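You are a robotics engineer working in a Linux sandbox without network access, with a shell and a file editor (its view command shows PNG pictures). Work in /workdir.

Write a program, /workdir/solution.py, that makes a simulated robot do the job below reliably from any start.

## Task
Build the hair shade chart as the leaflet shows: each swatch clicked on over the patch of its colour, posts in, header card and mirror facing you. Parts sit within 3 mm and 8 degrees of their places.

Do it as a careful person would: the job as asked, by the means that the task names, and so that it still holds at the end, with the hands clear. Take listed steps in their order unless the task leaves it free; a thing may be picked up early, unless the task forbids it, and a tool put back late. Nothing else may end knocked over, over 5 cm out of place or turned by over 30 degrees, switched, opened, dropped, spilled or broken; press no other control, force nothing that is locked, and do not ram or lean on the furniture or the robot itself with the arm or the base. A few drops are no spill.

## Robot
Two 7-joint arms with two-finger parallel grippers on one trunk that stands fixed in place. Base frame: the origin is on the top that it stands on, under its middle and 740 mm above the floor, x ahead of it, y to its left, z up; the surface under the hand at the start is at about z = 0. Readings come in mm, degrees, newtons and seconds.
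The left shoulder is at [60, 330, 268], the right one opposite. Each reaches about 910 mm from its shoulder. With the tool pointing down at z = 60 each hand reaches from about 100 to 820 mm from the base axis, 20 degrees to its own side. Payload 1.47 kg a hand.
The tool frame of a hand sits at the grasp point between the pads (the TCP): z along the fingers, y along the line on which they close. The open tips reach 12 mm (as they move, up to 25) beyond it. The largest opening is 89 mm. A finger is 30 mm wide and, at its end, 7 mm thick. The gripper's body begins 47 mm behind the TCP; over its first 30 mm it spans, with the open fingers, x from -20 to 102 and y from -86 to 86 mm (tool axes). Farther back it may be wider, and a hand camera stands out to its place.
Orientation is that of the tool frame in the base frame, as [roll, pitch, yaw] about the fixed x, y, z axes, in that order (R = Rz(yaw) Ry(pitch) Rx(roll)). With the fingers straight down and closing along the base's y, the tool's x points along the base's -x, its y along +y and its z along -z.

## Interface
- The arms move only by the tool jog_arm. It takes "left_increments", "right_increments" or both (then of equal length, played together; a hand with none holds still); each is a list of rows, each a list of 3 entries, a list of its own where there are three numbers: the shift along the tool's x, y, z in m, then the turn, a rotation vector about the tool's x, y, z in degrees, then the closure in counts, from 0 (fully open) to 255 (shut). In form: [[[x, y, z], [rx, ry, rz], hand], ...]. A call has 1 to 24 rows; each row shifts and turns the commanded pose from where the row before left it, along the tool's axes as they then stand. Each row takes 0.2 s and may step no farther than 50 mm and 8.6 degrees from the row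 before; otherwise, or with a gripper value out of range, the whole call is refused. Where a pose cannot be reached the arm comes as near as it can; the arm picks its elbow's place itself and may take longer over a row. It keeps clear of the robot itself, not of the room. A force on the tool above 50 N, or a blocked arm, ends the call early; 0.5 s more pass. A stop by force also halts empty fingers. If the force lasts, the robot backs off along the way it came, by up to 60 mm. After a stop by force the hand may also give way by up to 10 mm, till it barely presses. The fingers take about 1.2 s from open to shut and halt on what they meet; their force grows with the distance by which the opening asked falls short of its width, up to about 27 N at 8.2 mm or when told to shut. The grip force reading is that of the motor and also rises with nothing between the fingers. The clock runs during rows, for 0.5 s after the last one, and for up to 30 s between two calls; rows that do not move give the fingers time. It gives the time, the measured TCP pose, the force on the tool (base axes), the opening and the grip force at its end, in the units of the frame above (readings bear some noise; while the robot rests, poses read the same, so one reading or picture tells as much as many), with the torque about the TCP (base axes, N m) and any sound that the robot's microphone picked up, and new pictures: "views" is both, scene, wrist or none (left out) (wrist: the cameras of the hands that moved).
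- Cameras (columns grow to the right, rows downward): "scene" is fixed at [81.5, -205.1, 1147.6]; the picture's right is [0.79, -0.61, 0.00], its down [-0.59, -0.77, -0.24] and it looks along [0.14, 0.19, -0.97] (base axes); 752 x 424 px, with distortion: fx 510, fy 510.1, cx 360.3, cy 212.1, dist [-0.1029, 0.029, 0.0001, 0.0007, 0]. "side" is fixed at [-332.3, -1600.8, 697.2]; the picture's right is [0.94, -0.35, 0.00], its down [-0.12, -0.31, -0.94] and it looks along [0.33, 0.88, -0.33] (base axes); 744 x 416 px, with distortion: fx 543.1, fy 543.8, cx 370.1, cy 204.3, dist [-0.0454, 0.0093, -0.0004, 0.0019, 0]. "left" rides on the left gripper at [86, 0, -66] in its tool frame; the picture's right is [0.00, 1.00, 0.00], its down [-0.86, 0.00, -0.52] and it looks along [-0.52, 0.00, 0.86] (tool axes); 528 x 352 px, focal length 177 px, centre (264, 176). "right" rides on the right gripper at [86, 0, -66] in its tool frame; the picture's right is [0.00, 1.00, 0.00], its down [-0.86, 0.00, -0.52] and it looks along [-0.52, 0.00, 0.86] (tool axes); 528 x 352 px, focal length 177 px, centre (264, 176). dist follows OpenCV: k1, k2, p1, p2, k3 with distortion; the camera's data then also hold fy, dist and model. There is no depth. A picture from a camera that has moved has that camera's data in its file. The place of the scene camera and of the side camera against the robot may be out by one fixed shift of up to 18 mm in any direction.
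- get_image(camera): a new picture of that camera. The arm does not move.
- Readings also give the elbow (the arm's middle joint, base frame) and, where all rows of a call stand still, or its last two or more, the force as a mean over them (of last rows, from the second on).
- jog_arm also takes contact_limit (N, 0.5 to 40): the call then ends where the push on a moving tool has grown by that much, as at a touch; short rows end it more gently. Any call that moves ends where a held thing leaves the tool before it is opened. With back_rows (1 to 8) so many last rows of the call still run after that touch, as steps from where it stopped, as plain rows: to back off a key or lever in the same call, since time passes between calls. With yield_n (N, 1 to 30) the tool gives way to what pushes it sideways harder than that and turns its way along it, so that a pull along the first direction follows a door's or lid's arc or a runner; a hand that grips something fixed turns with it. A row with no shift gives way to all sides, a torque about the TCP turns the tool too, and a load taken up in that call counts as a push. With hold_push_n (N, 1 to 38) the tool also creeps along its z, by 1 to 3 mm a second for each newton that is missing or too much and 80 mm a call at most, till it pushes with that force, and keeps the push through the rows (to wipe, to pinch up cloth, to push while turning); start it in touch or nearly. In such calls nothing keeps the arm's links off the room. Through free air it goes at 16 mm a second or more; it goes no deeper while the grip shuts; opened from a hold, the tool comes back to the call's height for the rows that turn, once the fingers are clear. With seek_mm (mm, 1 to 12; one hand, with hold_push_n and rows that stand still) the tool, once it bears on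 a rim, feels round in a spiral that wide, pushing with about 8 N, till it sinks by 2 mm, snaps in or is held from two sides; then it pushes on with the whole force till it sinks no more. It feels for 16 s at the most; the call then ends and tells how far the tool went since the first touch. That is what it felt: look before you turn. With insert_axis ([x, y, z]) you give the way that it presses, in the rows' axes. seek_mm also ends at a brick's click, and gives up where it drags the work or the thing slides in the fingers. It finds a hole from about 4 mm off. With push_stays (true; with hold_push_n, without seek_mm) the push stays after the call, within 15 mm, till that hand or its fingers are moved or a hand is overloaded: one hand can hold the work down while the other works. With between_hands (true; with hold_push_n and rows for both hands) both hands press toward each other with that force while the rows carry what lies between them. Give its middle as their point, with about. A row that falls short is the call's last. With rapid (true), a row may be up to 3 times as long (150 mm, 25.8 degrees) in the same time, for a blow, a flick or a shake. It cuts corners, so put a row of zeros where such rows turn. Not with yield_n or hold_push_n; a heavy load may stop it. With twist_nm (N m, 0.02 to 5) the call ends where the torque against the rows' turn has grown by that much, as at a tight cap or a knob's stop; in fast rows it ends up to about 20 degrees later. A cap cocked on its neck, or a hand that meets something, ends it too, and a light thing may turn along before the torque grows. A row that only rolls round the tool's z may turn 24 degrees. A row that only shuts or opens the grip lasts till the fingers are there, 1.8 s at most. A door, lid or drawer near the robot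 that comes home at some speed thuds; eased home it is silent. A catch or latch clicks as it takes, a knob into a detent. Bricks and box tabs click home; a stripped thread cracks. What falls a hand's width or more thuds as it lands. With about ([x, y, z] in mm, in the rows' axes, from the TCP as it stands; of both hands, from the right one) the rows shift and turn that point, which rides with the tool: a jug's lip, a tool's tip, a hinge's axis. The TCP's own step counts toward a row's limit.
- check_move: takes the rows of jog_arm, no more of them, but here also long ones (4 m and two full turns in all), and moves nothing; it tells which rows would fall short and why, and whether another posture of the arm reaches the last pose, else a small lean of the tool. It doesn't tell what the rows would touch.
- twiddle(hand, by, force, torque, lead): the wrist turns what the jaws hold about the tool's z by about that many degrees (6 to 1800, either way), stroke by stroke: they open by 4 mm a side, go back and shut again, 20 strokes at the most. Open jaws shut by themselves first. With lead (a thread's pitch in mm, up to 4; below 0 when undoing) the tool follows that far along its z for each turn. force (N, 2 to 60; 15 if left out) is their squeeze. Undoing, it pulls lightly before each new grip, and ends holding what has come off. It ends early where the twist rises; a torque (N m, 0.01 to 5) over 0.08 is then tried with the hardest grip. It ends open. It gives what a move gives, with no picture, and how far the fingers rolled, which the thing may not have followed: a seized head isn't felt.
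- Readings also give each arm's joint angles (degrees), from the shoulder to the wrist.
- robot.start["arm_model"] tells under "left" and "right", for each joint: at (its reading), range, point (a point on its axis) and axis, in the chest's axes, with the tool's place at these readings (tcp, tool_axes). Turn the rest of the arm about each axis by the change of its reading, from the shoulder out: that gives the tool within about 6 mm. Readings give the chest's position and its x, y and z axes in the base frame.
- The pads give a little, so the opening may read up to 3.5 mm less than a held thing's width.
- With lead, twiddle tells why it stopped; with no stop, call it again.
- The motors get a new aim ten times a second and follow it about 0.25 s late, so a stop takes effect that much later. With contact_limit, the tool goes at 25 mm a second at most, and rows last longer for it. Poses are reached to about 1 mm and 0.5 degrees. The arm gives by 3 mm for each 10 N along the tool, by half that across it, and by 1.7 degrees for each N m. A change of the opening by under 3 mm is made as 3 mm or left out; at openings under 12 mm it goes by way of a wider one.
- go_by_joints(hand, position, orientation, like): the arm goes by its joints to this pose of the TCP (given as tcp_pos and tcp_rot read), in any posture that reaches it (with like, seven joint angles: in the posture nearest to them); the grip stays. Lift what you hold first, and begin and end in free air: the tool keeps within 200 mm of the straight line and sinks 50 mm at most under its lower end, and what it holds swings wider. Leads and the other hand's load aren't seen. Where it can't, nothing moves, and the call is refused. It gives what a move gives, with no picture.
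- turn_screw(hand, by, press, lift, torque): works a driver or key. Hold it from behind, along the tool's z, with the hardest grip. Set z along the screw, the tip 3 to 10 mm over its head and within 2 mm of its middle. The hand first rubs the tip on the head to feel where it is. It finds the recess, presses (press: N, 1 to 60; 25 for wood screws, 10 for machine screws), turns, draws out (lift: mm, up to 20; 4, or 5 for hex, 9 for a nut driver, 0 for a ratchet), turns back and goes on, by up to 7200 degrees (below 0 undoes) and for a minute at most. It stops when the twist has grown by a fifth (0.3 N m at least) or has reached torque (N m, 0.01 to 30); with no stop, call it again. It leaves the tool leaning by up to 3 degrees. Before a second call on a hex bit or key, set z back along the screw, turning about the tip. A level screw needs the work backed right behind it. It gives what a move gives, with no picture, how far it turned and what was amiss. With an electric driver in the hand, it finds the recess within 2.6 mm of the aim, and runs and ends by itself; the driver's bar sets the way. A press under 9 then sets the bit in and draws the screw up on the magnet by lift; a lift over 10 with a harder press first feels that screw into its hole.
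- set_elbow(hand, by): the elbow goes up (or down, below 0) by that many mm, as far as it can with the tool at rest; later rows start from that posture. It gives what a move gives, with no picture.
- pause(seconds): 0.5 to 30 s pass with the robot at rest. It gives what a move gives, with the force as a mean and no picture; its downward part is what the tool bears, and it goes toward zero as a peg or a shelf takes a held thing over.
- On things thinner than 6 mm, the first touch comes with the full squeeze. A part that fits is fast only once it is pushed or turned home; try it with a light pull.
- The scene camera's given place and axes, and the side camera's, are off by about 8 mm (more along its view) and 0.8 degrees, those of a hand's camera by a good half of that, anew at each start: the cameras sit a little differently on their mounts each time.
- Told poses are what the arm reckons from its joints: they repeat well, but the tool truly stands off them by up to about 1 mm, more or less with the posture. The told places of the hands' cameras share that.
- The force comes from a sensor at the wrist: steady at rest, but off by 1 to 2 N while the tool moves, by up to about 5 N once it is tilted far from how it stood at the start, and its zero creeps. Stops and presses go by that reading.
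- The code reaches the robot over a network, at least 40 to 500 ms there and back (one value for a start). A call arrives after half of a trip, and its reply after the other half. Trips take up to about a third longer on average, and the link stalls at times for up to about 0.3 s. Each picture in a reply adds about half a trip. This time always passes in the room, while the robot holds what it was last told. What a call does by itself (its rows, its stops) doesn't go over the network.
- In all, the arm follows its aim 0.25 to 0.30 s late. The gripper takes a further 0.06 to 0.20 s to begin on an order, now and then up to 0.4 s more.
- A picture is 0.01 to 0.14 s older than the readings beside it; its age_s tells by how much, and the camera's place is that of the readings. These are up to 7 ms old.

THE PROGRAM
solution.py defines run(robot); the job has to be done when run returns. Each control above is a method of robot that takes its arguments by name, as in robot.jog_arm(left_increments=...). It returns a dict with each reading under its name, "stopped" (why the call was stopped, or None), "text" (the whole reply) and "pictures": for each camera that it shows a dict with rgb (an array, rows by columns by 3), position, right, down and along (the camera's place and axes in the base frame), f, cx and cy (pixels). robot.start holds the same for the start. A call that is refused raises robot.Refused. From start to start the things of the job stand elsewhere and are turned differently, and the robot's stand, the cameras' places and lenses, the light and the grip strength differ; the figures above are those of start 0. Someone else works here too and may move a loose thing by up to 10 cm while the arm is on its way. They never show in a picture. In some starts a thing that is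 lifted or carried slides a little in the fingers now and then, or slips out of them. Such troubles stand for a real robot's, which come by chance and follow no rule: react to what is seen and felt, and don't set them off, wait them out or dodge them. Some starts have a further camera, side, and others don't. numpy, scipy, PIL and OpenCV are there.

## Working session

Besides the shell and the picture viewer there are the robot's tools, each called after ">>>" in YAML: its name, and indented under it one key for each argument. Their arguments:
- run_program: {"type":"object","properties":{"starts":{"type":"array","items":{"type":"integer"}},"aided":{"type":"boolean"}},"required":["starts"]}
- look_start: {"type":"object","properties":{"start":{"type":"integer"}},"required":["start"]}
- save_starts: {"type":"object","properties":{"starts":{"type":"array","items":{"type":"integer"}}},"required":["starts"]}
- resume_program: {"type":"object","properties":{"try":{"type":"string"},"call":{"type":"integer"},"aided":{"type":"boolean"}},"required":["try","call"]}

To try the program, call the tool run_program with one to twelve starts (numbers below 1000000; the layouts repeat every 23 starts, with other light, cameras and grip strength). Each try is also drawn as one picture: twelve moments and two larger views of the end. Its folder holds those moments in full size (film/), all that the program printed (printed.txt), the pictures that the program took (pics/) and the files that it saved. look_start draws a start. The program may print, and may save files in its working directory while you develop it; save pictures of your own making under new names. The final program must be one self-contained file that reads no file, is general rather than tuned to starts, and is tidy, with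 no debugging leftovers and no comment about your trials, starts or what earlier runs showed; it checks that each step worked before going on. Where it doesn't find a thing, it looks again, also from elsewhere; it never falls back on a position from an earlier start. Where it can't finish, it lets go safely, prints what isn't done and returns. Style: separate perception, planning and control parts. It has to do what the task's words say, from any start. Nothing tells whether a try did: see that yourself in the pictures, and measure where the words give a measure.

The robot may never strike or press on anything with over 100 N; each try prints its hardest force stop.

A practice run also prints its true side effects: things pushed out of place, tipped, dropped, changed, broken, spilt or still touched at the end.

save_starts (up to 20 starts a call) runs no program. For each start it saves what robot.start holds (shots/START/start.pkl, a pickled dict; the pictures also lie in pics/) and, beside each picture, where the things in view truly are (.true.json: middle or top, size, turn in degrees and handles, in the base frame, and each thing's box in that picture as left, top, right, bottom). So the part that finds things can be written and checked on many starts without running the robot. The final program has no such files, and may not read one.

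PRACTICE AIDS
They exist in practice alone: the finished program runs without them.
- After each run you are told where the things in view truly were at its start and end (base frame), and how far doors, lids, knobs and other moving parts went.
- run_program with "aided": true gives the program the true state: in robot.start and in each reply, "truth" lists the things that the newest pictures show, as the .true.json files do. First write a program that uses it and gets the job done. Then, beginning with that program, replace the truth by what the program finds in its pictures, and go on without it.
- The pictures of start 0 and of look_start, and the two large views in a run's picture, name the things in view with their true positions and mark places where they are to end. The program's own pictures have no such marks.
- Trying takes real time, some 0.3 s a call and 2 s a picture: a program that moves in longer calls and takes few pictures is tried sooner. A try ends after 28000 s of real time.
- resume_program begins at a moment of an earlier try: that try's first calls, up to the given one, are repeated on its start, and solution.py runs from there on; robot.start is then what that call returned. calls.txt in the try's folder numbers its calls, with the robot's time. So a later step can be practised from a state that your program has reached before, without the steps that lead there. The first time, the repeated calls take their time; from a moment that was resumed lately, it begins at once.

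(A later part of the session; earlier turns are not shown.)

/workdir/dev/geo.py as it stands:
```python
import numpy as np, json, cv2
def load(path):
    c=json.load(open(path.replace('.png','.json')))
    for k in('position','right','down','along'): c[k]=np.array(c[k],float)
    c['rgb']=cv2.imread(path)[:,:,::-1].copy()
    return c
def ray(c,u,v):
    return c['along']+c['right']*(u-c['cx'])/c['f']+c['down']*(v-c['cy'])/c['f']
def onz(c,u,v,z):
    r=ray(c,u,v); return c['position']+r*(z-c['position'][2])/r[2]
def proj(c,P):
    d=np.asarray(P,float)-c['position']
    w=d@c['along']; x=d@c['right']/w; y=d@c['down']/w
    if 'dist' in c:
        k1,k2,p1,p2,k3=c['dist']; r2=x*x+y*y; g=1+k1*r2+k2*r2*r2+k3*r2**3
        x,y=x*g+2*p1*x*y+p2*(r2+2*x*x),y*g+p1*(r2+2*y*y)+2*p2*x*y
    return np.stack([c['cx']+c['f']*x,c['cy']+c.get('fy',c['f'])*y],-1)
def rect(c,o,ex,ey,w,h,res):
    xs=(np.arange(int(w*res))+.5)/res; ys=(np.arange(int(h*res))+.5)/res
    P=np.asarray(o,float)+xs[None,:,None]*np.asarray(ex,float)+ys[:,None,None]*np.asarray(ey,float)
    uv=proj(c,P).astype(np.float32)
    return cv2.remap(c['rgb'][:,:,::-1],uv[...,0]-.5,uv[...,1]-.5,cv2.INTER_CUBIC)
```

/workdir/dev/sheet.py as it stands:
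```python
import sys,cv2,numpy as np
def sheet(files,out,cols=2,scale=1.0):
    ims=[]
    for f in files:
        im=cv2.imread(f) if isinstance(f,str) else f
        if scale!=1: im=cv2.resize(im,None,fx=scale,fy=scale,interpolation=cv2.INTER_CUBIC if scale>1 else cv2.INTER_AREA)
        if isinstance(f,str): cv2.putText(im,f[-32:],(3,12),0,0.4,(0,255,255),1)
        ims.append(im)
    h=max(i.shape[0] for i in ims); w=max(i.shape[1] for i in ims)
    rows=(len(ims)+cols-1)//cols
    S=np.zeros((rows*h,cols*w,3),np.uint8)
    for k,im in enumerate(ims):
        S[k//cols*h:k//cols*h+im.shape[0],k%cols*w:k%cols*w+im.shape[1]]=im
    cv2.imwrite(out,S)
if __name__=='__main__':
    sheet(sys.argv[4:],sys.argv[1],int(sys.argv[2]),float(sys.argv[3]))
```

>>> run_program:
  starts: [0]

```text
start 0: the program ran to its end; ended at 152 s after 68 calls; force stops 1, the hardest at 53 N; side effects: none; picture: runs/005_start0/film.png
truly, at the start (base frame, mm): grooved post middle [225.0, -215.0, 52.0], turned -11.0 degrees; grooved post middle [461.0, -350.0, 52.0], turned -124.0 degrees; header card middle [465.0, 310.0, 47.0], turned -90.0 degrees; small mirror middle [589.0, -289.0, 47.0], turned 21.0 degrees; black hair swatch middle [472.0, -456.0, 9.0], turned -130.0 degrees; brown hair swatch middle [329.0, 352.0, 9.0], turned -166.0 degrees; gold hair swatch middle [441.0, -236.0, 9.0], turned 128.0 degrees; silver hair swatch middle [88.0, 68.0, 9.0], turned -16.0 degrees; purple hair swatch middle [266.0, -268.0, 9.0], turned 89.0 degrees; red hair swatch middle [70.0, 209.0, 9.0], turned 39.0 degrees; orange hair swatch middle [377.0, 209.0, 9.0], turned -136.0 degrees; pink hair swatch middle [300.0, -369.0, 9.0], turned 99.0 degrees;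 leaflet middle [652.0, 20.0, 133.0], turned -93.0 degrees; sealed tint gloves carton middle [680.0, -550.0, 45.0], turned -82.0 degrees
truly, at the end (base frame, mm): grooved post middle [225.0, -215.0, 52.0], turned -11.0 degrees; grooved post middle [461.0, -350.0, 52.0], turned -124.0 degrees; header card middle [471.0, 309.0, 46.0], turned -90.0 degrees; small mirror middle [589.0, -289.0, 47.0], turned 21.0 degrees; black hair swatch middle [472.0, -456.0, 9.0], turned -130.0 degrees; brown hair swatch middle [329.0, 352.0, 9.0], turned -166.0 degrees; gold hair swatch middle [441.0, -236.0, 9.0], turned 128.0 degrees; silver hair swatch middle [88.0, 68.0, 9.0], turned -16.0 degrees; purple hair swatch middle [266.0, -268.0, 9.0], turned 89.0 degrees; red hair swatch middle [70.0, 209.0, 9.0], turned 39.0 degrees; orange hair swatch middle [377.0, 209.0, 9.0], turned -136.0 degrees; pink hair swatch middle [300.0, -369.0, 9.0], turned 99.0 degrees; sealed tint gloves carton middle [680.0, -550.0, 45.0], turned -82.0 degrees; leaflet middle [656.0, 23.0, 133.0], turned -92.0 degrees
, 150.4, 178.2, -28.8, 48.0, -174.5]
left move [250. 400.   5.] err [ 10.4 -21.9  71.8] [-0.   0.2  0.1] F [0.1, 0.2, 0.0] None [-173.4, 46.3, 150.4, 178.2, -28.8, 48.0, -174.5]
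touch 100 54.0 [260.4, 378.1, 76.8] [0.1, 0.2, 0.0] None
left move [250. 400.  45.] err [ 10.4 -21.9  31.8] [-0.   0.2  0.1] F [0.1, 0.0, 0.0] None [-173.4, 46.3, 150.4, 178.2, -28.8, 48.0, -174.5]
left move [250. 400.   5.] err [ 10.4 -21.9  71.7] [-0.   0.2  0.1] F [0.1, 0.1, 0.1] None [-173.4, 46.3, 150.4, 178.2, -28.8, 48.0, -174.5]
touch 0 88.8 [260.4, 378.1, 76.7] [0.1, 0.1, 0.1] None
left move [300. 400. 250.] err [-0.9  0.   0.1] [ 0.  -0.2  0.1] F [-0.1, 0.6, 0.1] None [-141.9, 63.0, 142.9, 148.9, -32.5, 88.5, -160.0]
right move [ 505.7 -283.7  131.8] err [-3.4 -3.2  4.5] [ 0.6 -0.  -1.6] F [-0.9, 0.3, -0.1] None [122.6, -105.0, -63.1, 119.7, -89.8, 125.0, -175.4]
right move [ 469.9 -336.7  129. ] err [31.9 47.   8.2] [-4.   2.9 -1.9] F [-0.3, 0.2, -0.3] None [122.4, -104.6, -63.2, 119.6, -89.6, 125.2, -175.2]
right move [ 425.2 -403.1  124. ] err [ 69.  105.2  12.1] [-3.5  2.5 -1.9] F [-0.7, 0.3, 0.0] None [122.1, -109.4, -60.4, 121.9, -92.0, 129.1, -175.7]
right move [ 407.9 -314.2  134. ] err [-0.5  0.6  0.1] [-0.3 -0.1 -0.4] F [-0.5, 0.0, 0.0] None [96.3, -95.2, -68.3, 142.0, -75.9, 107.5, -86.1]
right move [ 474.3 -358.9  129. ] err [ 0.4  0.  -1.2] [-0.2  0.3 -0.2] F [-0.7, 0.2, 0.0] None [99.4, -94.4, -71.3, 129.3, -81.3, 107.5, -96.4]
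right move [ 447.3 -352.7  129. ] err [ 0.  -0.   0.5] [ 0.3 -0.4  0.3] F [-0.7, 0.3, 0.0] None [96.6, -98.1, -69.2, 135.0, -81.0, 110.0, -139.6]
right move [ 663.6 -260.4  126.8] err [-0.4 -0.8 -0.1] [ 0.1  0.3 -0.1] F [-0.6, -0.8, 0.4] None [143.4, -86.3, -77.1, 76.9, -87.3, 108.2, -159.6]
right move [ 603.9 -283.3  129. ] err [ 1.1  0.3 -1.1] [-0.2 -0.1 -0. ] F [-0.7, 0.3, 0.0] None [127.1, -90.3, -74.4, 100.9, -87.5, 105.4, -152.7]
right move [ 529.3 -311.9  134. ] err [-0.2  0.8  0. ] [-0.2 -0.2 -0.1] F [-0.4, 0.3, 0.1] None [113.4, -92.9, -71.6, 118.3, -84.0, 107.5, -148.8]
right move [ 583.3 -301.8  129. ] err [-25.5  -5.2   2.3] [ -0.1  -0.  -20.6] F [-0.5, -0.1, 0.0] None [117.9, -92.2, -72.6, 112.1, -85.6, 107.1, -175.2]
right move [ 579.7 -264.7  129. ] err [-22.4 -41.5   2.3] [  0.2   0.3 -65.1] F [-0.5, 0.2, -0.4] None [120.7, -100.0, -67.4, 111.9, -90.9, 114.5, -175.5]
right move [ 604.8 -330.1  104. ] err [-47.4  23.5  27.5] [ -0.    0.3 -65.1] F [-0.5, 0.2, -0.3] None [120.7, -99.9, -67.4, 111.8, -90.9, 114.6, -175.5]
```

```bash
cd /workdir; cut -c1-210 runs/005_start0/printed.txt | head -36; python3 - <<'E'
import sys,glob; sys.path.insert(0,'dev')
from geo import *
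from sheet import sheet
fs=sorted(glob.glob('runs/005_start0/pics/*left.png'))[1:]
print([f[-12:-9] for f in fs])
sheet(fs[:9],'v/a.png',3,1)
sheet(fs[9:21],'v/b.png',3,1)
E
```

```text
right move [ 400. -450.  300.] err [-0.3 -0.6 -0.2] [ 0.1 -0.1  0. ] F [-0.2, 0.0, -0.2] None [57.6, -50.2, -52.9, 124.7, -37.7, 90.7, -163.4]
left move [361. -10. 234.] err [-0.3  0.1 -0.2] [ 0.  -0.1  0.1] F [-0.4, -0.1, 0.2] None [33.9, -3.2, 14.4, 119.5, 0.8, 63.6, -132.0]
left move [385.  -10.  123.8] err [ 0.7 -0.7  0.7] [ 0.1  0.2 -0.1] F [-0.3, -0.4, 0.2] None [28.4, 22.4, 12.0, 105.2, 11.8, 72.8, -145.3]
left move [453.2  60.   50.1] err [ 0.1  1.1 -1. ] [-0.1  0.1 -0.1] F [-0.4, 0.1, 0.1] None [25.2, 22.5, 7.4, 118.2, 3.5, 48.0, -150.3]
left move [453.2 -80.   50.1] err [-0.  -0.8  0.2] [-0.  0. -0.] F [-0.5, 0.0, 0.0] None [36.3, 36.7, 9.1, 95.2, 1.8, 55.6, -137.1]
left move [323.2 -80.   50.1] err [-0.4  0.5 -0.2] [-0.1 -0.3  0.1] F [-0.1, -0.1, 0.0] None [42.9, 22.6, 12.1, 119.0, 4.7, 44.5, -129.1]
left move [323.2  60.   50.1] err [ 0.2 -0.3  0.1] [-0.  0. -0.] F [-0.4, 0.0, 0.3] None [32.1, 6.7, 10.7, 141.3, 8.7, 39.7, -144.2]
left move [256.   0.  54.] err [-0.3 -0.2  0.2] [0.3 0.  0.1] F [-0.1, -0.1, 0.2] None [42.0, 3.4, 17.1, 146.4, -2.2, 30.7, -118.9]
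left move [335.  14. 154.] err [ 0.8  0.8 -0.6] [-0.4 -0.2 -0.2] F [-0.2, -0.5, 0.0] None [-35.8, 65.2, 102.9, 129.2, -63.1, 83.4, -175.4]
left move [335.  64.  54.] err [-1.   0.7  0.5] [0.1 0.2 0. ] F [-0.3, 0.1, -0.1] None [-43.6, 69.6, 91.0, 140.2, -75.7, 75.2, -175.2]
left move [441. 310. 124.] err [-0.1  0.   0.2] [-0.1  0.2  0.4] F [-0.1, 0.1, 0.2] None [-87.9, 64.6, 102.1, 138.0, -63.9, 79.0, -129.4]
left move [388.4 310.   77.4] err [ 0.1  0.1 -0.2] [0.3 0.1 0. ] F [-0.2, -0.1, -0.2] None [-110.2, 69.7, 100.0, 164.9, -93.4, 62.5, -118.7]
left move [401. 310. 164.] err [-0.8  0.   0.1] [-0.2 -0.6 -0.6] F [-0.1, -0.3, 0.0] None [-97.1, 64.9, 113.7, 143.7, -57.1, 82.2, -130.8]
left move [538.2 310.  150.1] err [ 0.4  0.8 -2.2] [0.4 0.6 0.2] F [-0.4, -0.4, 0.2] None [-63.0, 59.2, 89.1, 106.1, -53.8, 89.4, -139.8]
left move [531. 200. 164.] err [ 0.  -0.5  1.6] [ 0.1 -0.3 -0.1] F [-0.1, 0.1, 0.3] None [-57.4, 55.7, 93.3, 114.3, -57.4, 79.1, -125.3]
left move [468.  205.2 134. ] err [-0.3  0.4  0. ] [-0.2  0.   0.3] F [-0.4, -0.2, -0.3] None [-69.4, 45.2, 94.8, 130.5, -50.8, 65.5, -65.4]
left move [438.9 268.7 134. ] err [0.1 0.2 0.3] [-0.3  0.  -0.1] F [-0.4, 0.0, 0.3] None [-85.5, 52.3, 102.7, 138.3, -55.0, 69.8, -85.4]
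left move [429.7 259.9  40.1] err [  7.1 -14.1  37.7] [-2.  -2.8 -1.4] F [-0.1, 2.0, 7.2] stopped in row 3 (left hand): the force on the tool passed its limit at 53 N (the readings are from after the stop); the
left move [388.5 220.1  44. ] err [-0.9  0.4  0.9] [0.1 0.3 0.1] F [0.0, 0.1, 0.4] None [-75.4, 49.9, 89.2, 148.4, -66.5, 56.6, -70.5]
left move [388.5 220.1 134. ] err [-0.3 -1.1  0.5] [-0.  -0.   0.1] F [-0.3, -0.2, 0.0] None [-84.9, 52.2, 109.0, 145.6, -53.2, 68.9, -75.8]
left move [388.1 197.5 134. ] err [-0.5  0.6 -0.8] [ 0.1 -0.1 -0.1] F [0.1, 0.1, 0.2] None [-74.0, 67.0, 106.9, 143.0, -63.0, 81.4, -155.7]
left move [388.1 197.5  44. ] err [ 0.1 -0.1  0. ] [ 0.2  0.1 -0.1] F [-0.5, 0.3, 0.6] None [-70.0, 68.2, 90.6, 145.7, -76.8, 72.6, -152.3]
left move [300. 300. 250.] err [-0.2  0.4  0.2] [-0.3 -0.3  0.1] F [-0.3, 0.1, 0.0] None [-105.3, 74.5, 139.0, 148.3, -39.9, 98.5, -125.7]
50 71.6 0.1 46.2
100 54.4 0.1 47.7
150 36.4 0.1 49.1
180 26.4 0.0 50.6
210 15.6 0.0 52.0
240 4.8 0.0 53.5
255 0.0 21.8 54.7
left move [250. 400.  45.] err [ 15.7 -33.5  68.8] [-0.   0.2  0.1] F [-0.3, -0.1, 0.2] None [-149.8, 64.2, 133.3, 172.3, -44.2, 69.8, -155.7]
left move [250. 400.   5.] err [ 10.5 -22.   71.9] [-0.   0.2  0.1] F [-0.3, 0.2, 0.2] None [-173.4, 46.3, 150.4, 178.2, -28.8, 48.0, -174.5]
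touch 255 0.0 [260.5, 378.0, 76.9] [-0.3, 0.2, 0.2] None
left move [250. 400.  45.] err [ 10.5 -22.   31.9] [-0.   0.2  0.1] F [0.0, 0.2, 0.2] None [-173.4, 46.3, 150.4, 178.2, -28.8, 48.0, -174.5]
left move [250. 400.   5.] err [ 10.5 -21.9  71.9] [-0.   0.2  0.1] F [0.0, 0.2, 0.2] None [-173.4, 46.3, 150.4, 178.2, -28.8, 48.0, -174.5]
touch 210 16.0 [260.5, 378.1, 76.9] [0.0, 0.2, 0.2] None
['002', '003', '004', '006', '007', '008', '009', '011', '012', '014', '015', '016', '018', '019', '020', '022', '023', '024', '026', '027', '029', '031', '032', '034', '035', '036', '037', '039']
```

View /workdir/v/a.png

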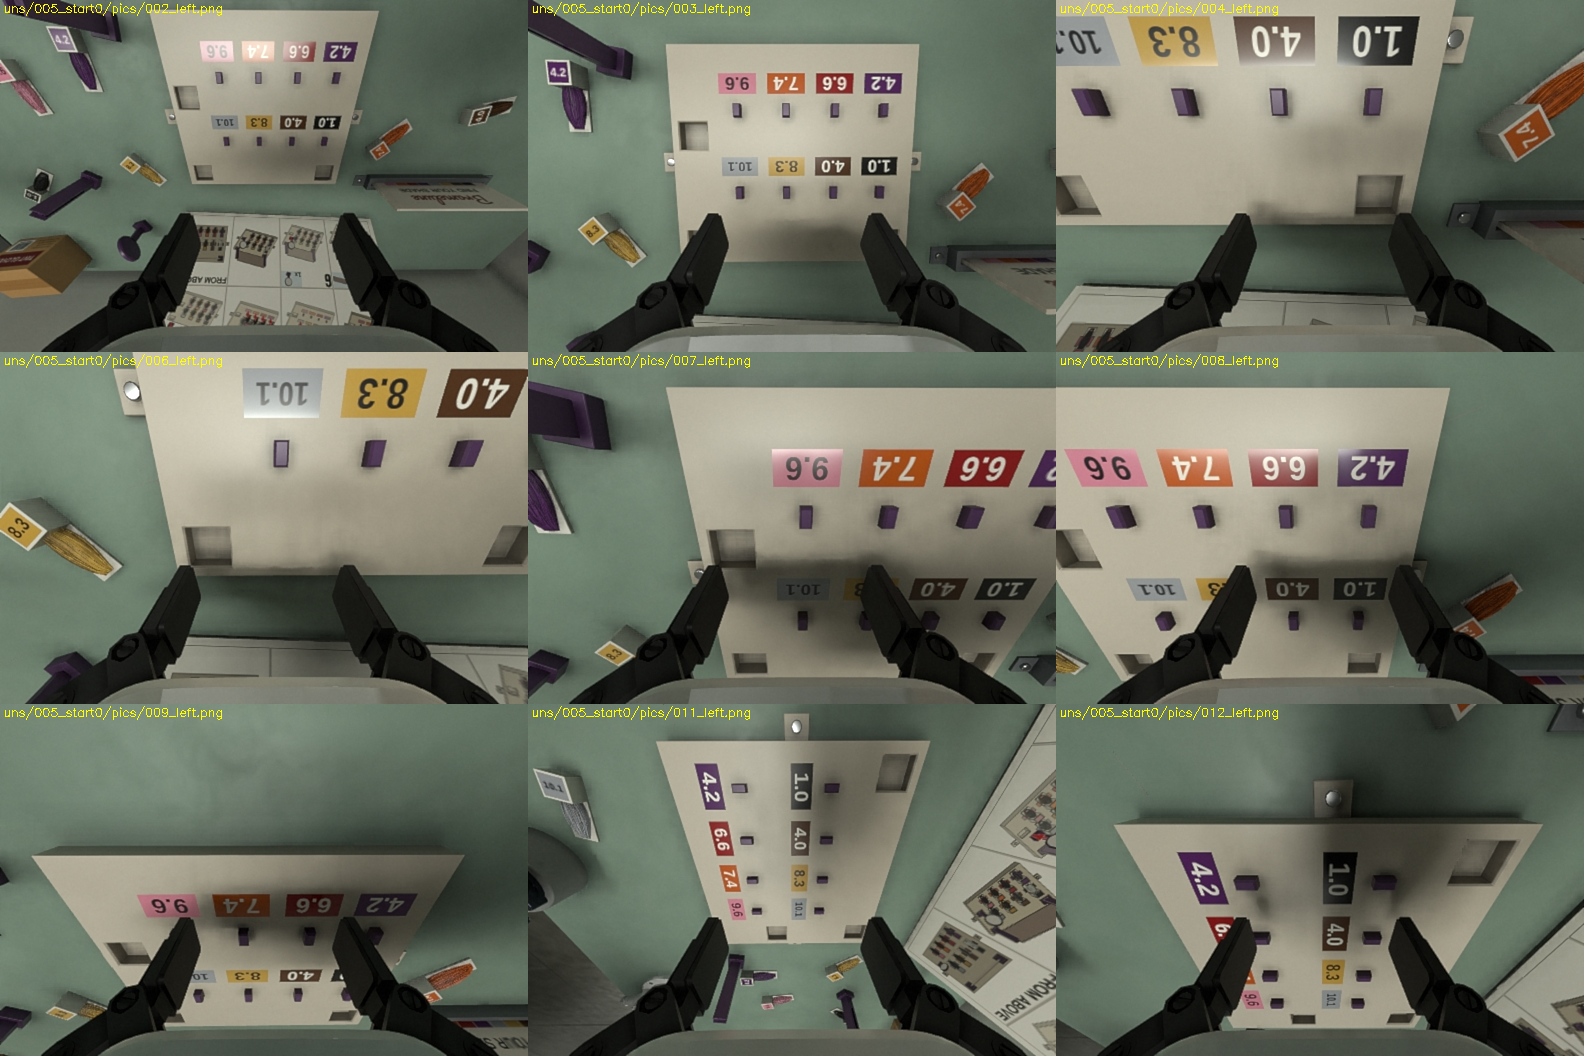

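View /workdir/v/b.png

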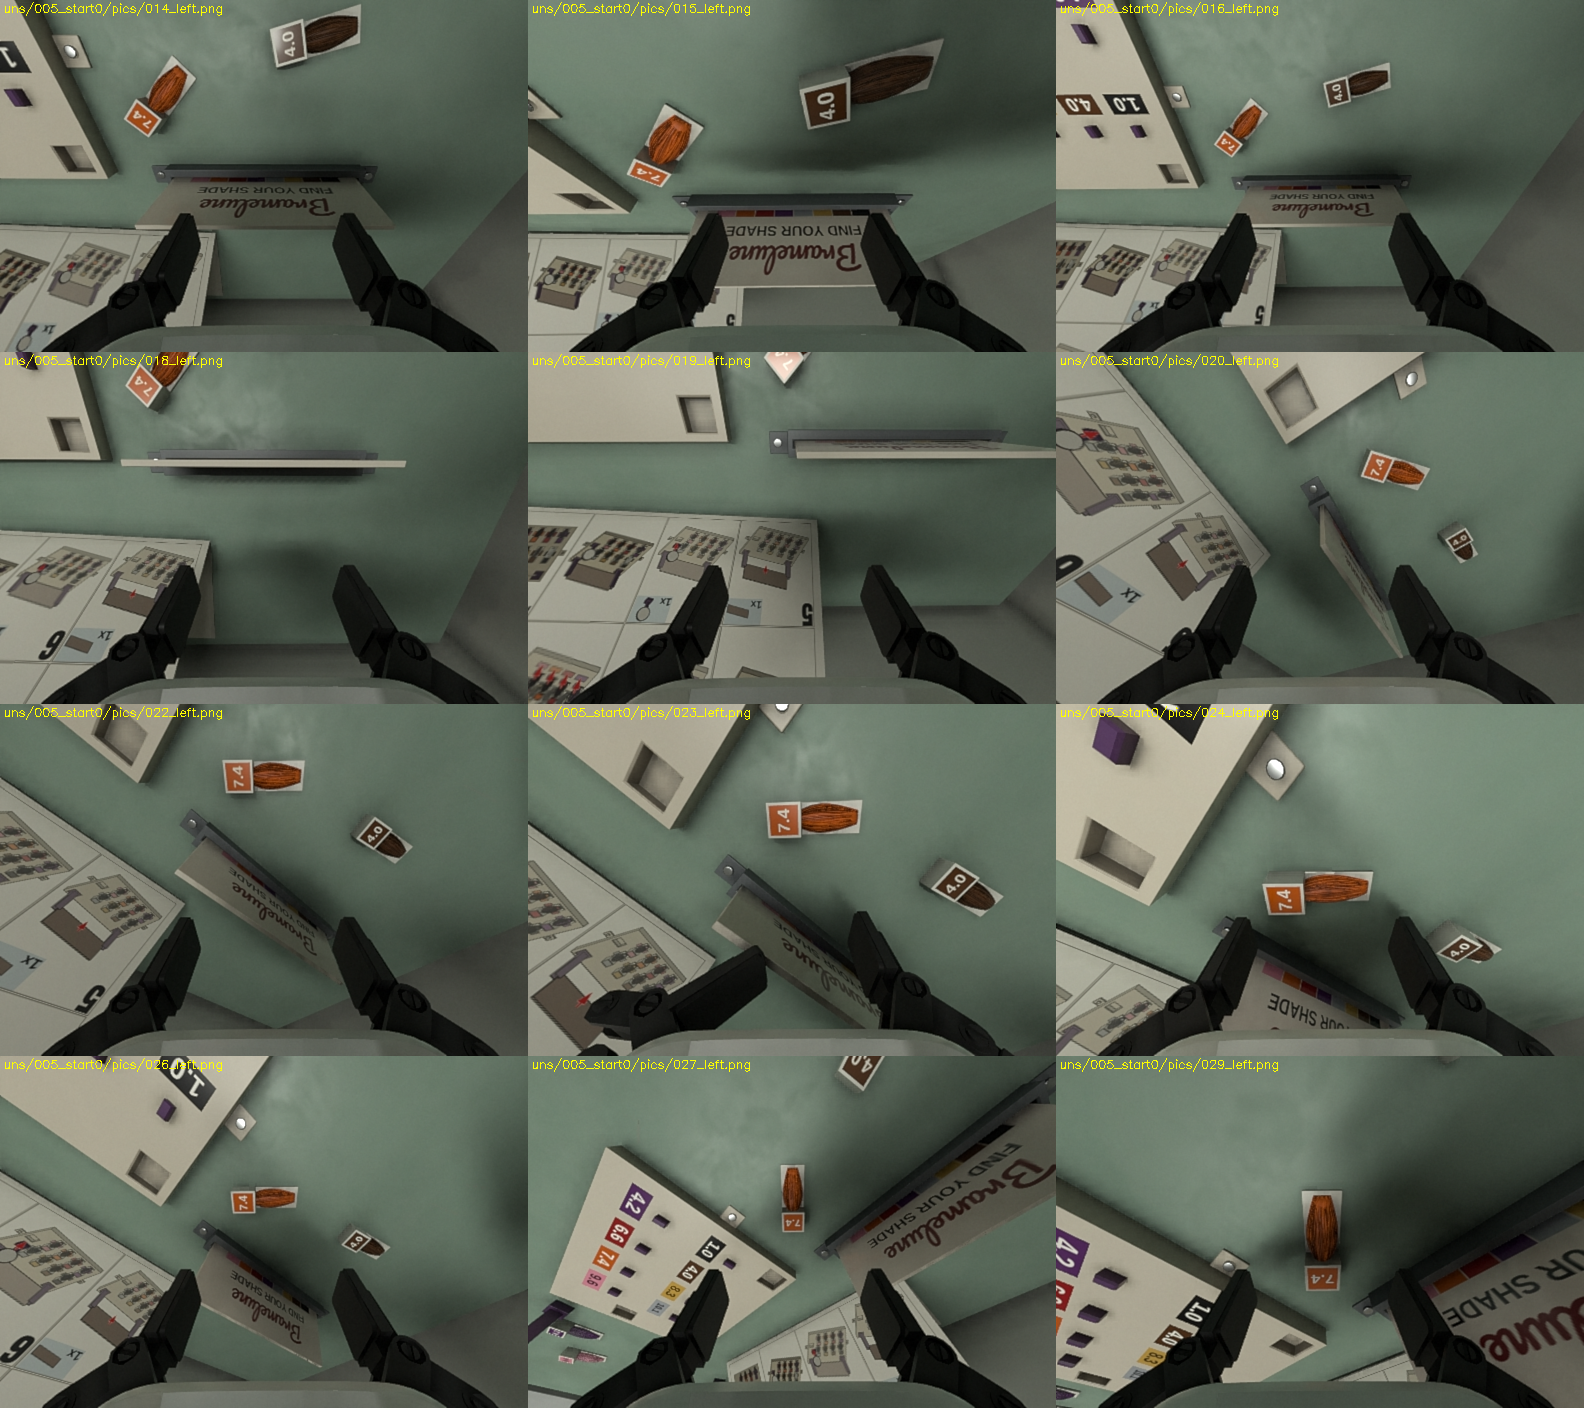

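```bash
cd /workdir; python3 - <<'E'
import sys,glob; sys.path.insert(0,'dev')
from geo import *
from sheet import sheet
fs=sorted(glob.glob('runs/005_start0/pics/*right.png'))[1:]
print([f[-13:-10] for f in fs])
ims=[]
for f in fs:
    im=cv2.imread(f).astype(np.float32)/255
    im=(im**0.6*255).astype(np.uint8)[0:260,134:394].copy()
    im=cv2.resize(im,None,fx=1.7,fy=1.7,interpolation=cv2.INTER_CUBIC)
    cv2.putText(im,f[-13:-10],(3,12),0,0.4,(0,255,255),1)
    ims.append(im)
sheet(ims,'v/a.png',4,1)
fs=sorted(glob.glob('runs/005_start0/pics/*left.png'))[-7:]
ims=[(( cv2.imread(f)[170:,130:400]/255.)**0.6*255).astype(np.uint8) for f in fs]
sheet(ims,'v/b.png',4,1.4)
E
```

```text
['077', '079', '080', '081', '082', '083', '085', '086', '087', '088', '090', '091']
```

View /workdir/v/a.png

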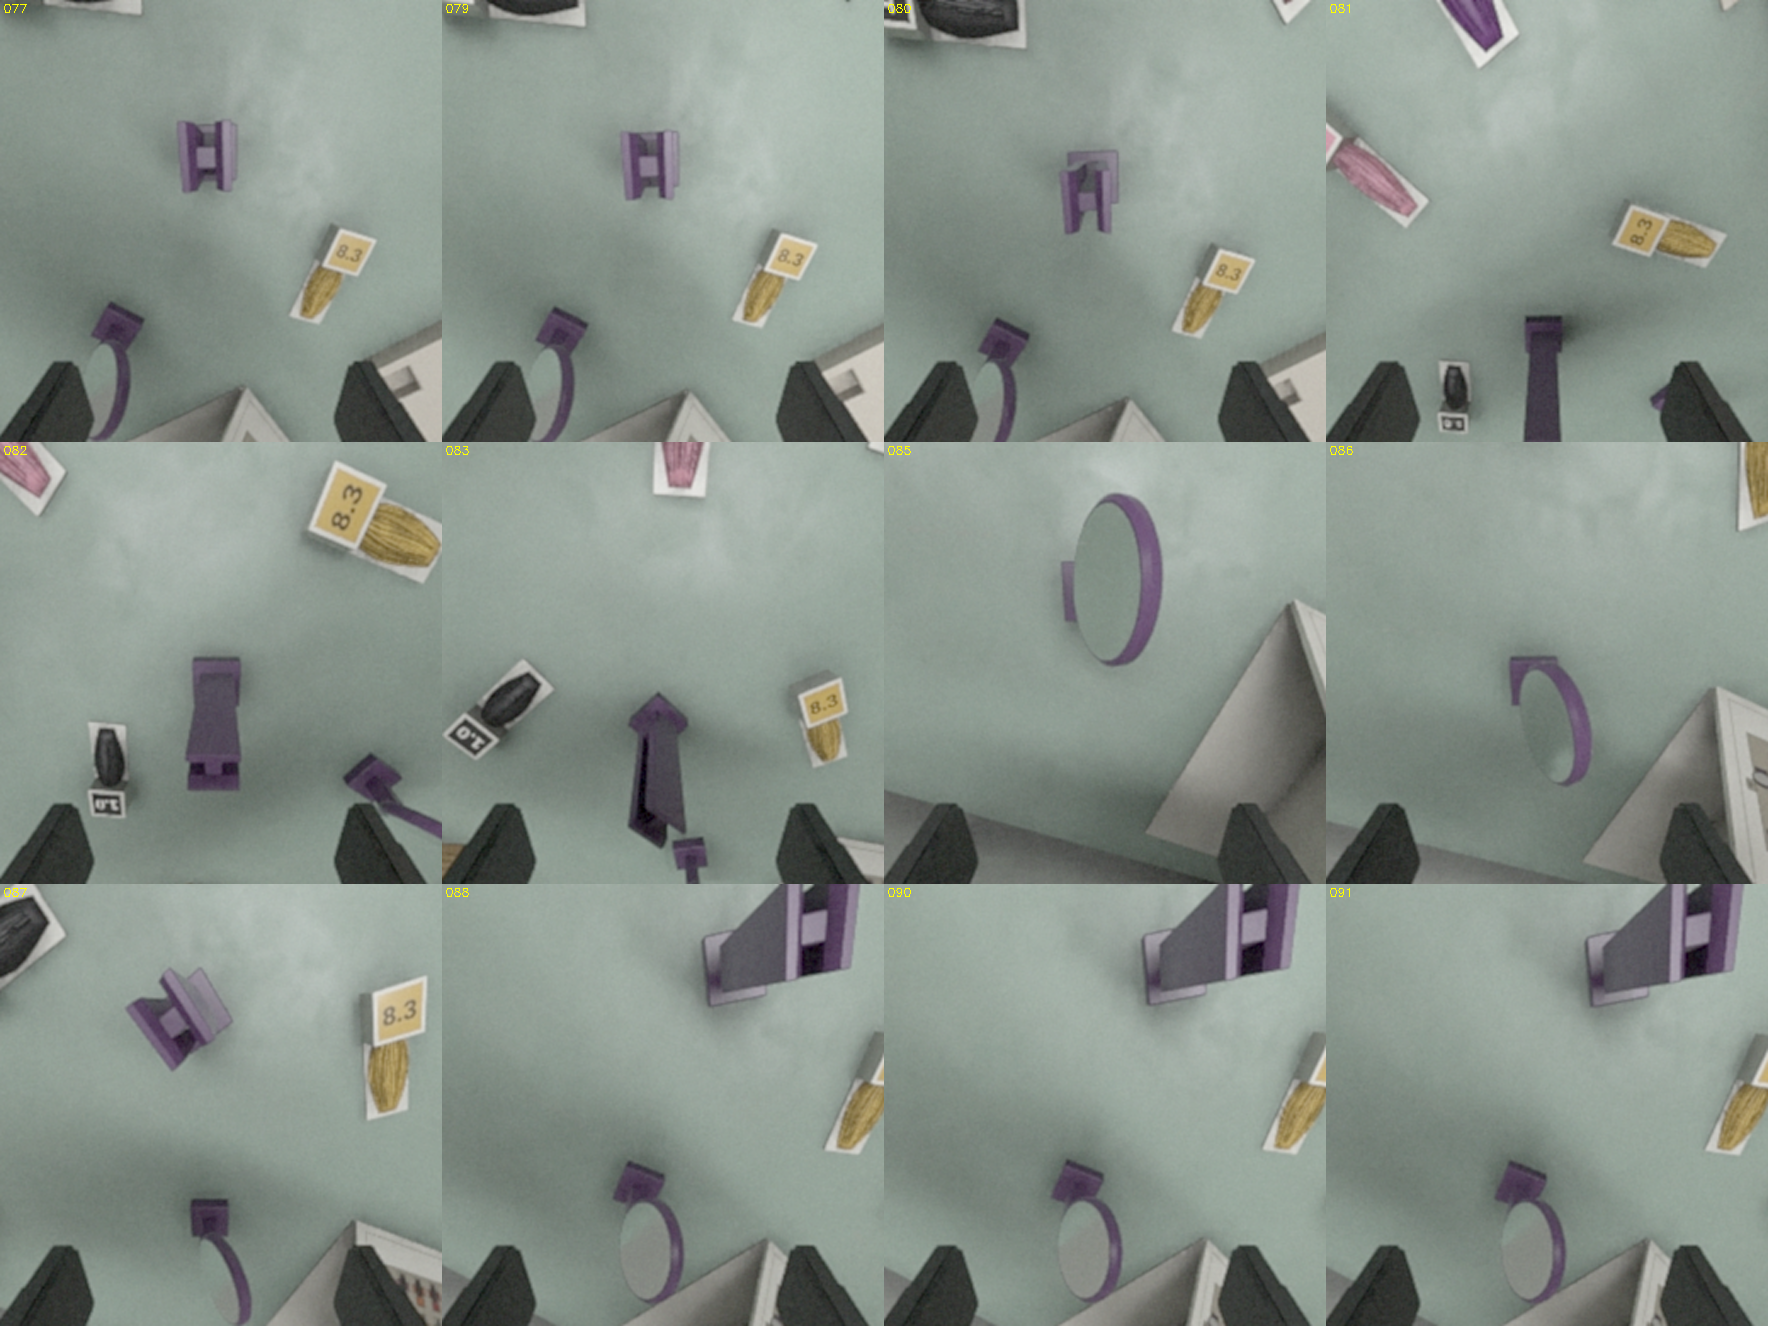

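View /workdir/v/b.png

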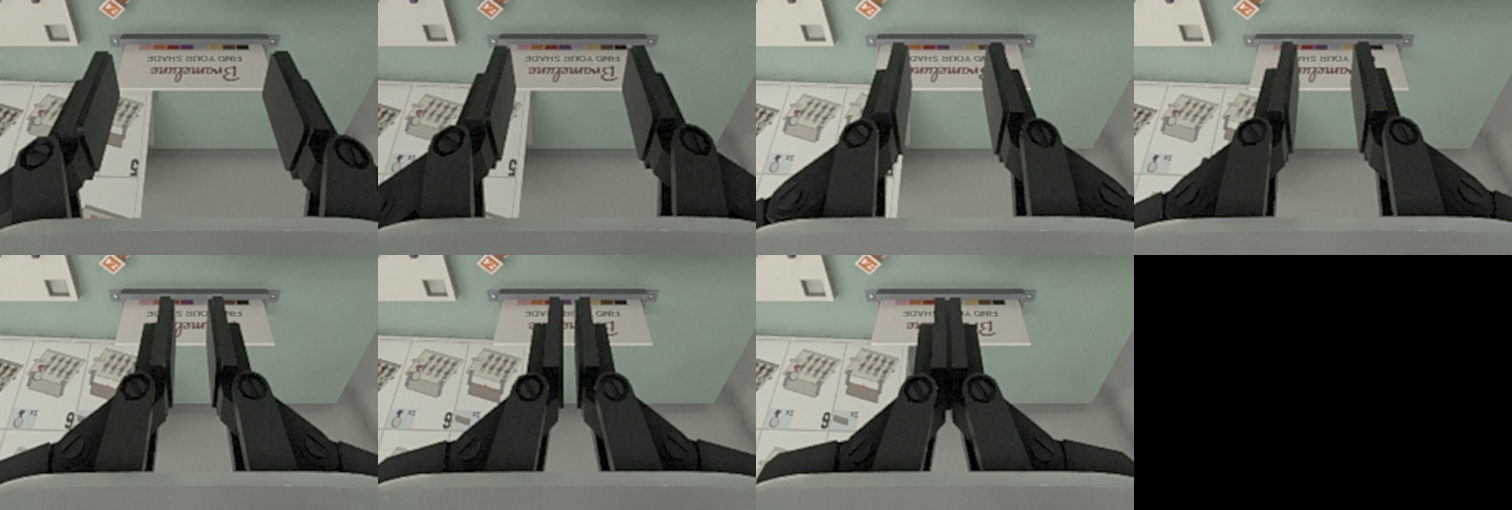

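```bash
cd /workdir
python3 - <<'E'
import sys,glob; sys.path.insert(0,'dev')
from geo import *
from sheet import sheet
ims=[]
for n in ('003','011'):
    c=load(f'runs/005_start0/pics/{n}_left.png')
    # board frame: x right (= -Y base), y back (= +X base)
    im=rect(c,[335+150,-10+170,14],[0,-1,0],[-1,0,0],340,300,2.6)
    for k in range(0,340,20):
        cv2.line(im,(int(k*2.6),0),(int(k*2.6),8),(0,255,255)); cv2.putText(im,str(k-170),(int(k*2.6)-8,20),0,.3,(0,255,255))
    for k in range(10,300,20):
        cv2.line(im,(0,int(k*2.6)),(8,int(k*2.6)),(0,255,255)); cv2.putText(im,str(150-k),(10,int(k*2.6)+3),0,.3,(0,255,255))
    ims.append(im)
sheet(ims,'v/a.png',2,1)
E
```

```text
(no output)
```

View /workdir/v/a.png

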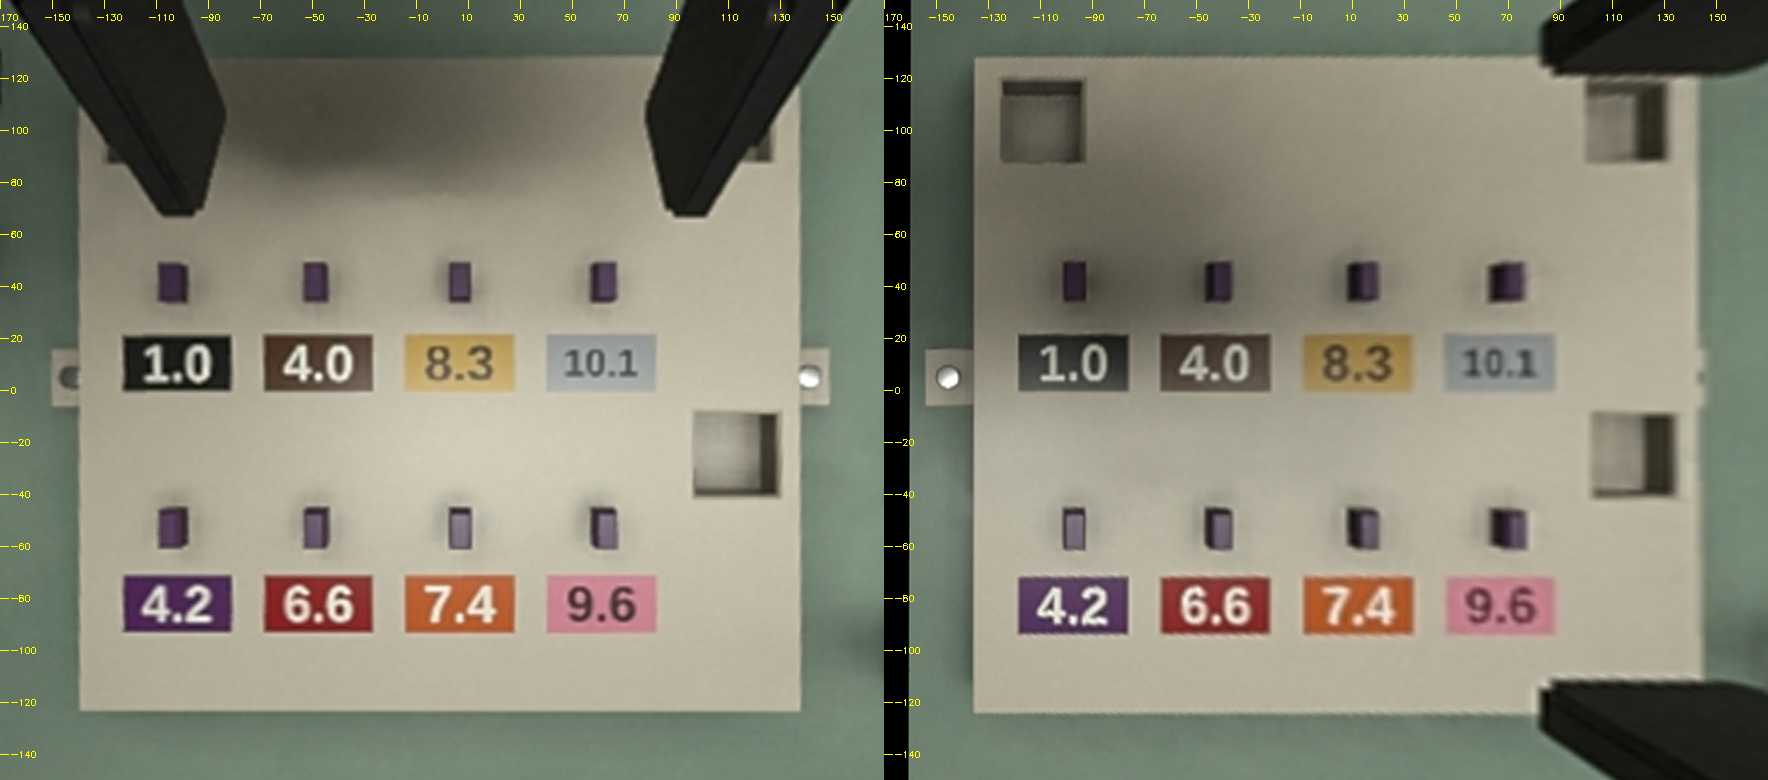

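```bash
cd /workdir; cat > dev/ba.py <<'E'
import numpy as np, cv2, json
from scipy.optimize import least_squares
from scipy.spatial.transform import Rotation as Rot
from geo import load
def T6(v):
    T=np.eye(4); T[:3,:3]=Rot.from_rotvec(v[3:],degrees=True).as_matrix(); T[:3,3]=v[:3]; return T
def Tz(x,y,z,yaw): return T6([x,y,z,0,0,yaw])
def camT(c):
    T=np.eye(4); R=np.stack([c['right'],c['down'],c['along']],1); u,_,vt=np.linalg.svd(R); T[:3,:3]=u@vt; T[:3,3]=c['position']; return T
def pr(c,T,P):
    d=(P-T[:3,3])@T[:3,:3]
    return np.stack([c['cx']-.5+c['f']*d[...,0]/d[...,2],c['cy']-.5+c['f']*d[...,1]/d[...,2]],-1)
def rect_edges(cx,cy,z,w,h):
    c=np.array([[cx-w/2,cy-h/2,z],[cx+w/2,cy-h/2,z],[cx+w/2,cy+h/2,z],[cx-w/2,cy+h/2,z]])
    return [(c[i],c[(i+1)%4]) for i in range(4)]
def samples(edges,counts):
    P=[];D=[]
    for (a,b),n in zip(edges,counts):
        t=(np.arange(n)+1)/(n+1); a=np.array(a,float); b=np.array(b,float)
        P.append(a+(b-a)*t[:,None]); D.append(np.tile((b-a)/np.linalg.norm(b-a),(n,1)))
    return np.concatenate(P),np.concatenate(D)
def fingermask(c):
    m=np.zeros((352,528),np.uint8)
    cv2.fillPoly(m,[np.array([[20,352],[176,208],[198,208],[206,250],[180,320],[348,320],[322,250],[330,208],[352,208],[508,352]])],1)
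    return m
def measure(c,T,P,D,r,minc=6,mask=True):
    uv=pr(c,T,P); t=pr(c,T,P+D*.5)-uv; t/=np.linalg.norm(t,axis=1)[:,None]+1e-9; n=np.stack([-t[:,1],t[:,0]],1)
    s=np.arange(-r-1.5,r+1.51,.25)
    img=c['rgb'].astype(np.float32); prof=0
    for k in(-1,0,1):
        q=(uv[:,None]+n[:,None]*s[None,:,None]+t[:,None]*k*.8).astype(np.float32)
        prof=prof+cv2.remap(img,q[...,0],q[...,1],cv2.INTER_CUBIC)/3
    g=np.linalg.norm(prof[:,6:]-prof[:,:-6],axis=2); s=s[3:-3]
    pk=(g[:,1:-1]>=g[:,2:])&(g[:,1:-1]>g[:,:-2])
    sc=g[:,1:-1]*pk*np.exp(-.5*(s[1:-1]/r)**2*2)
    k=sc.argmax(1)+1; i=np.arange(len(k))
    a,b,cc=g[i,k-1],g[i,k],g[i,k+1]; off=s[k]+.25*.5*(a-cc)/(a-2*b+cc-1e-9)
    ok=(sc.max(1)>minc)&(uv[:,0]>r+3)&(uv[:,0]<524-r)&(uv[:,1]>r+3)&(uv[:,1]<348-r)&(((P-T[:3,3])@T[:3,2])>20)
    if mask: ok&=fingermask(c)[np.clip(uv[:,1],0,351).astype(int),np.clip(uv[:,0],0,527).astype(int)]==0
    return uv+n*off[:,None],n,ok
def solve(views,model,par,free,radii=(6,4,2.5,1.5,1.2,1.2),vis=None,mask=True,minc=6):
    """model(par)->(edges in base frame); views: list of (c,mountprefix)"""
    edges=model(par); counts=[max(2,int(np.linalg.norm(np.subtract(b,a))/3)) for a,b in edges]
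    def cam(c,m,p): return camT(c)@T6([p[m+k] for k in('x','y','z','a','b','c')])
    for r in radii:
        P,D=samples(model(par),counts); ms=[]
        for c,m in views:
            T=cam(c,m,par); q,n,ok=measure(c,T,P,D,r,minc,mask)
            if vis is not None: ok&=vis(par,T[:3,3],P)
            ms.append((q[ok],n[ok],ok))
        def res(x):
            p=dict(par); p.update(zip(free,x)); P,_=samples(model(p),counts)
            return np.concatenate([((pr(c,cam(c,m,p),P[ok])-q)*n).sum(1) for (c,m),(q,n,ok) in zip(views,ms)]+[(x-x0)*.02])
        x0=np.array([par[k] for k in free],float)
        s=least_squares(res,x0,loss='cauchy',f_scale=max(.25,r/5),max_nfev=12)
        par=dict(par); par.update(zip(free,s.x))
    e=res(s.x); print('n',len(e),'mad',np.median(np.abs(e)).round(3)); k=0; out=[]
    for (q,n,ok) in ms: out.append(np.median(np.abs(e[k:k+len(q)])).round(2) if len(q) else 0); k+=len(q)
    print('per view',np.array(out))
    print({k:round(float(par[k]),2) for k in free})
    return par,[(c,cam(c,m,par),P,ok) for (c,m),(q,n,ok) in zip(views,ms)]
def draw(c,T,P,ok,S=3,crop=True,gamma=.7):
    im=cv2.resize(((c['rgb'][:,:,::-1]/255.)**gamma*255).astype(np.uint8),None,fx=S,fy=S,interpolation=cv2.INTER_CUBIC)
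    uv=(pr(c,T,P)+.5)*S
    for (u,v),o in zip(uv,ok):
        if o: cv2.circle(im,(int(u),int(v)),1,(0,255,0),-1)
    if crop and ok.any():
        lo=np.maximum(uv[ok].min(0)-30,0).astype(int); hi=(uv[ok].max(0)+30).astype(int); im=im[lo[1]:hi[1],lo[0]:hi[0]]
    return im
E
cat > dev/m_board.py <<'E'
from ba import *
import pickle
V=[(load(f'../runs/005_start0/pics/{n}_left.png'),'L') for n in '002 003 004 006 007 008 009 011 012 018 020 022 027'.split()]
def model(p):
    z=p['h']; E=rect_edges(0,0,z,p['W'],p['D'])
    for r in(0,1):
        for k in range(4):
            x=p['x0']+k*p['px']
            E+=rect_edges(x,p['y0']-r*p['py'],z,p['pw'],p['ph'])
            if p['pegs']: E+=rect_edges(x+p['gx'],p['gy']-r*p['py'],z+p['gh'],p['gw'],p['gd'])
    for x,y in[(p['s1'],p['sy']),(p['s2'],p['sy']),(p['mx'],p['my'])]: E+=rect_edges(x,y,z,p['sw'],p['sw'])
    T=Tz(p['X'],p['Y'],0,p['A'])
    return [(T[:3,:3]@a+T[:3,3],T[:3,:3]@b+T[:3,3]) for a,b in E]
p=dict(h=14,W=277,D=252,x0=-102,px=54.3,y0=8,py=93,pw=42,ph=22,s1=-113,s2=113,sy=102,mx=116,my=-27,sw=32,X=337,Y=-11,A=-90,Lx=0,Ly=0,Lz=0,La=0,Lb=0,Lc=0,pegs=0,gx=0,gy=37,gh=8,gw=7,gd=14)
cam=['Lx','Ly','Lz','La','Lb','Lc']
p,_=solve(V,model,p,['X','Y','A','h']+cam,radii=(8,6,4,3))
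free=[k for k in p if k not in('pegs','gx','gy','gh','gw','gd')]
p,_=solve(V,model,p,free,radii=(3,2,1.5,1.2))
p['pegs']=1
p,o=solve(V,model,p,['gx','gy','gh','gw','gd'],radii=(2.5,2,1.5,1.2))
pickle.dump(p,open('board.pkl','wb'))
from sheet import sheet
sheet([draw(*o[k],S=2) for k in(2,6)],'../v/a.png',2)
E
cd dev; time python3 m_board.py
```

```text
n 5716 mad 0.492
per view [0.45 0.38 1.86 1.44 0.33 0.66 0.6  0.3  0.36 1.14 0.3  1.23 0.2 ]
{'X': 336.67, 'Y': -10.57, 'A': -90.08, 'h': 18.38, 'Lx': -1.55, 'Ly': -1.07, 'Lz': -4.14, 'La': -0.12, 'Lb': 0.18, 'Lc': 0.16}
n 5717 mad 0.194
per view [0.18 0.13 0.44 0.31 0.19 0.29 0.22 0.12 0.32 0.37 0.11 0.16 0.16]
{'h': 18.23, 'W': 276.03, 'D': 249.89, 'x0': -100.05, 'px': 54.11, 'y0': 8.17, 'py': 92.14, 'pw': 41.77, 'ph': 21.76, 's1': -113.01, 's2': 111.6, 'sy': 99.96, 'mx': 112.75, 'my': -27.02, 'sw': 31.7, 'X': 335.9, 'Y': -10.27, 'A': -90.09, 'Lx': -2.17, 'Ly': -1.05, 'Lz': -3.19, 'La': -0.02, 'Lb': 0.21, 'Lc': 0.18}
n 6275 mad 0.202
per view [0.19 0.14 0.45 0.32 0.19 0.29 0.23 0.13 0.33 0.37 0.1  0.16 0.17]
{'gx': -0.08, 'gy': 38.11, 'gh': 6.44, 'gw': 8.35, 'gd': 14.47}
real	0m5.417s
user	0m8.368s
sys	0m0.153s
```

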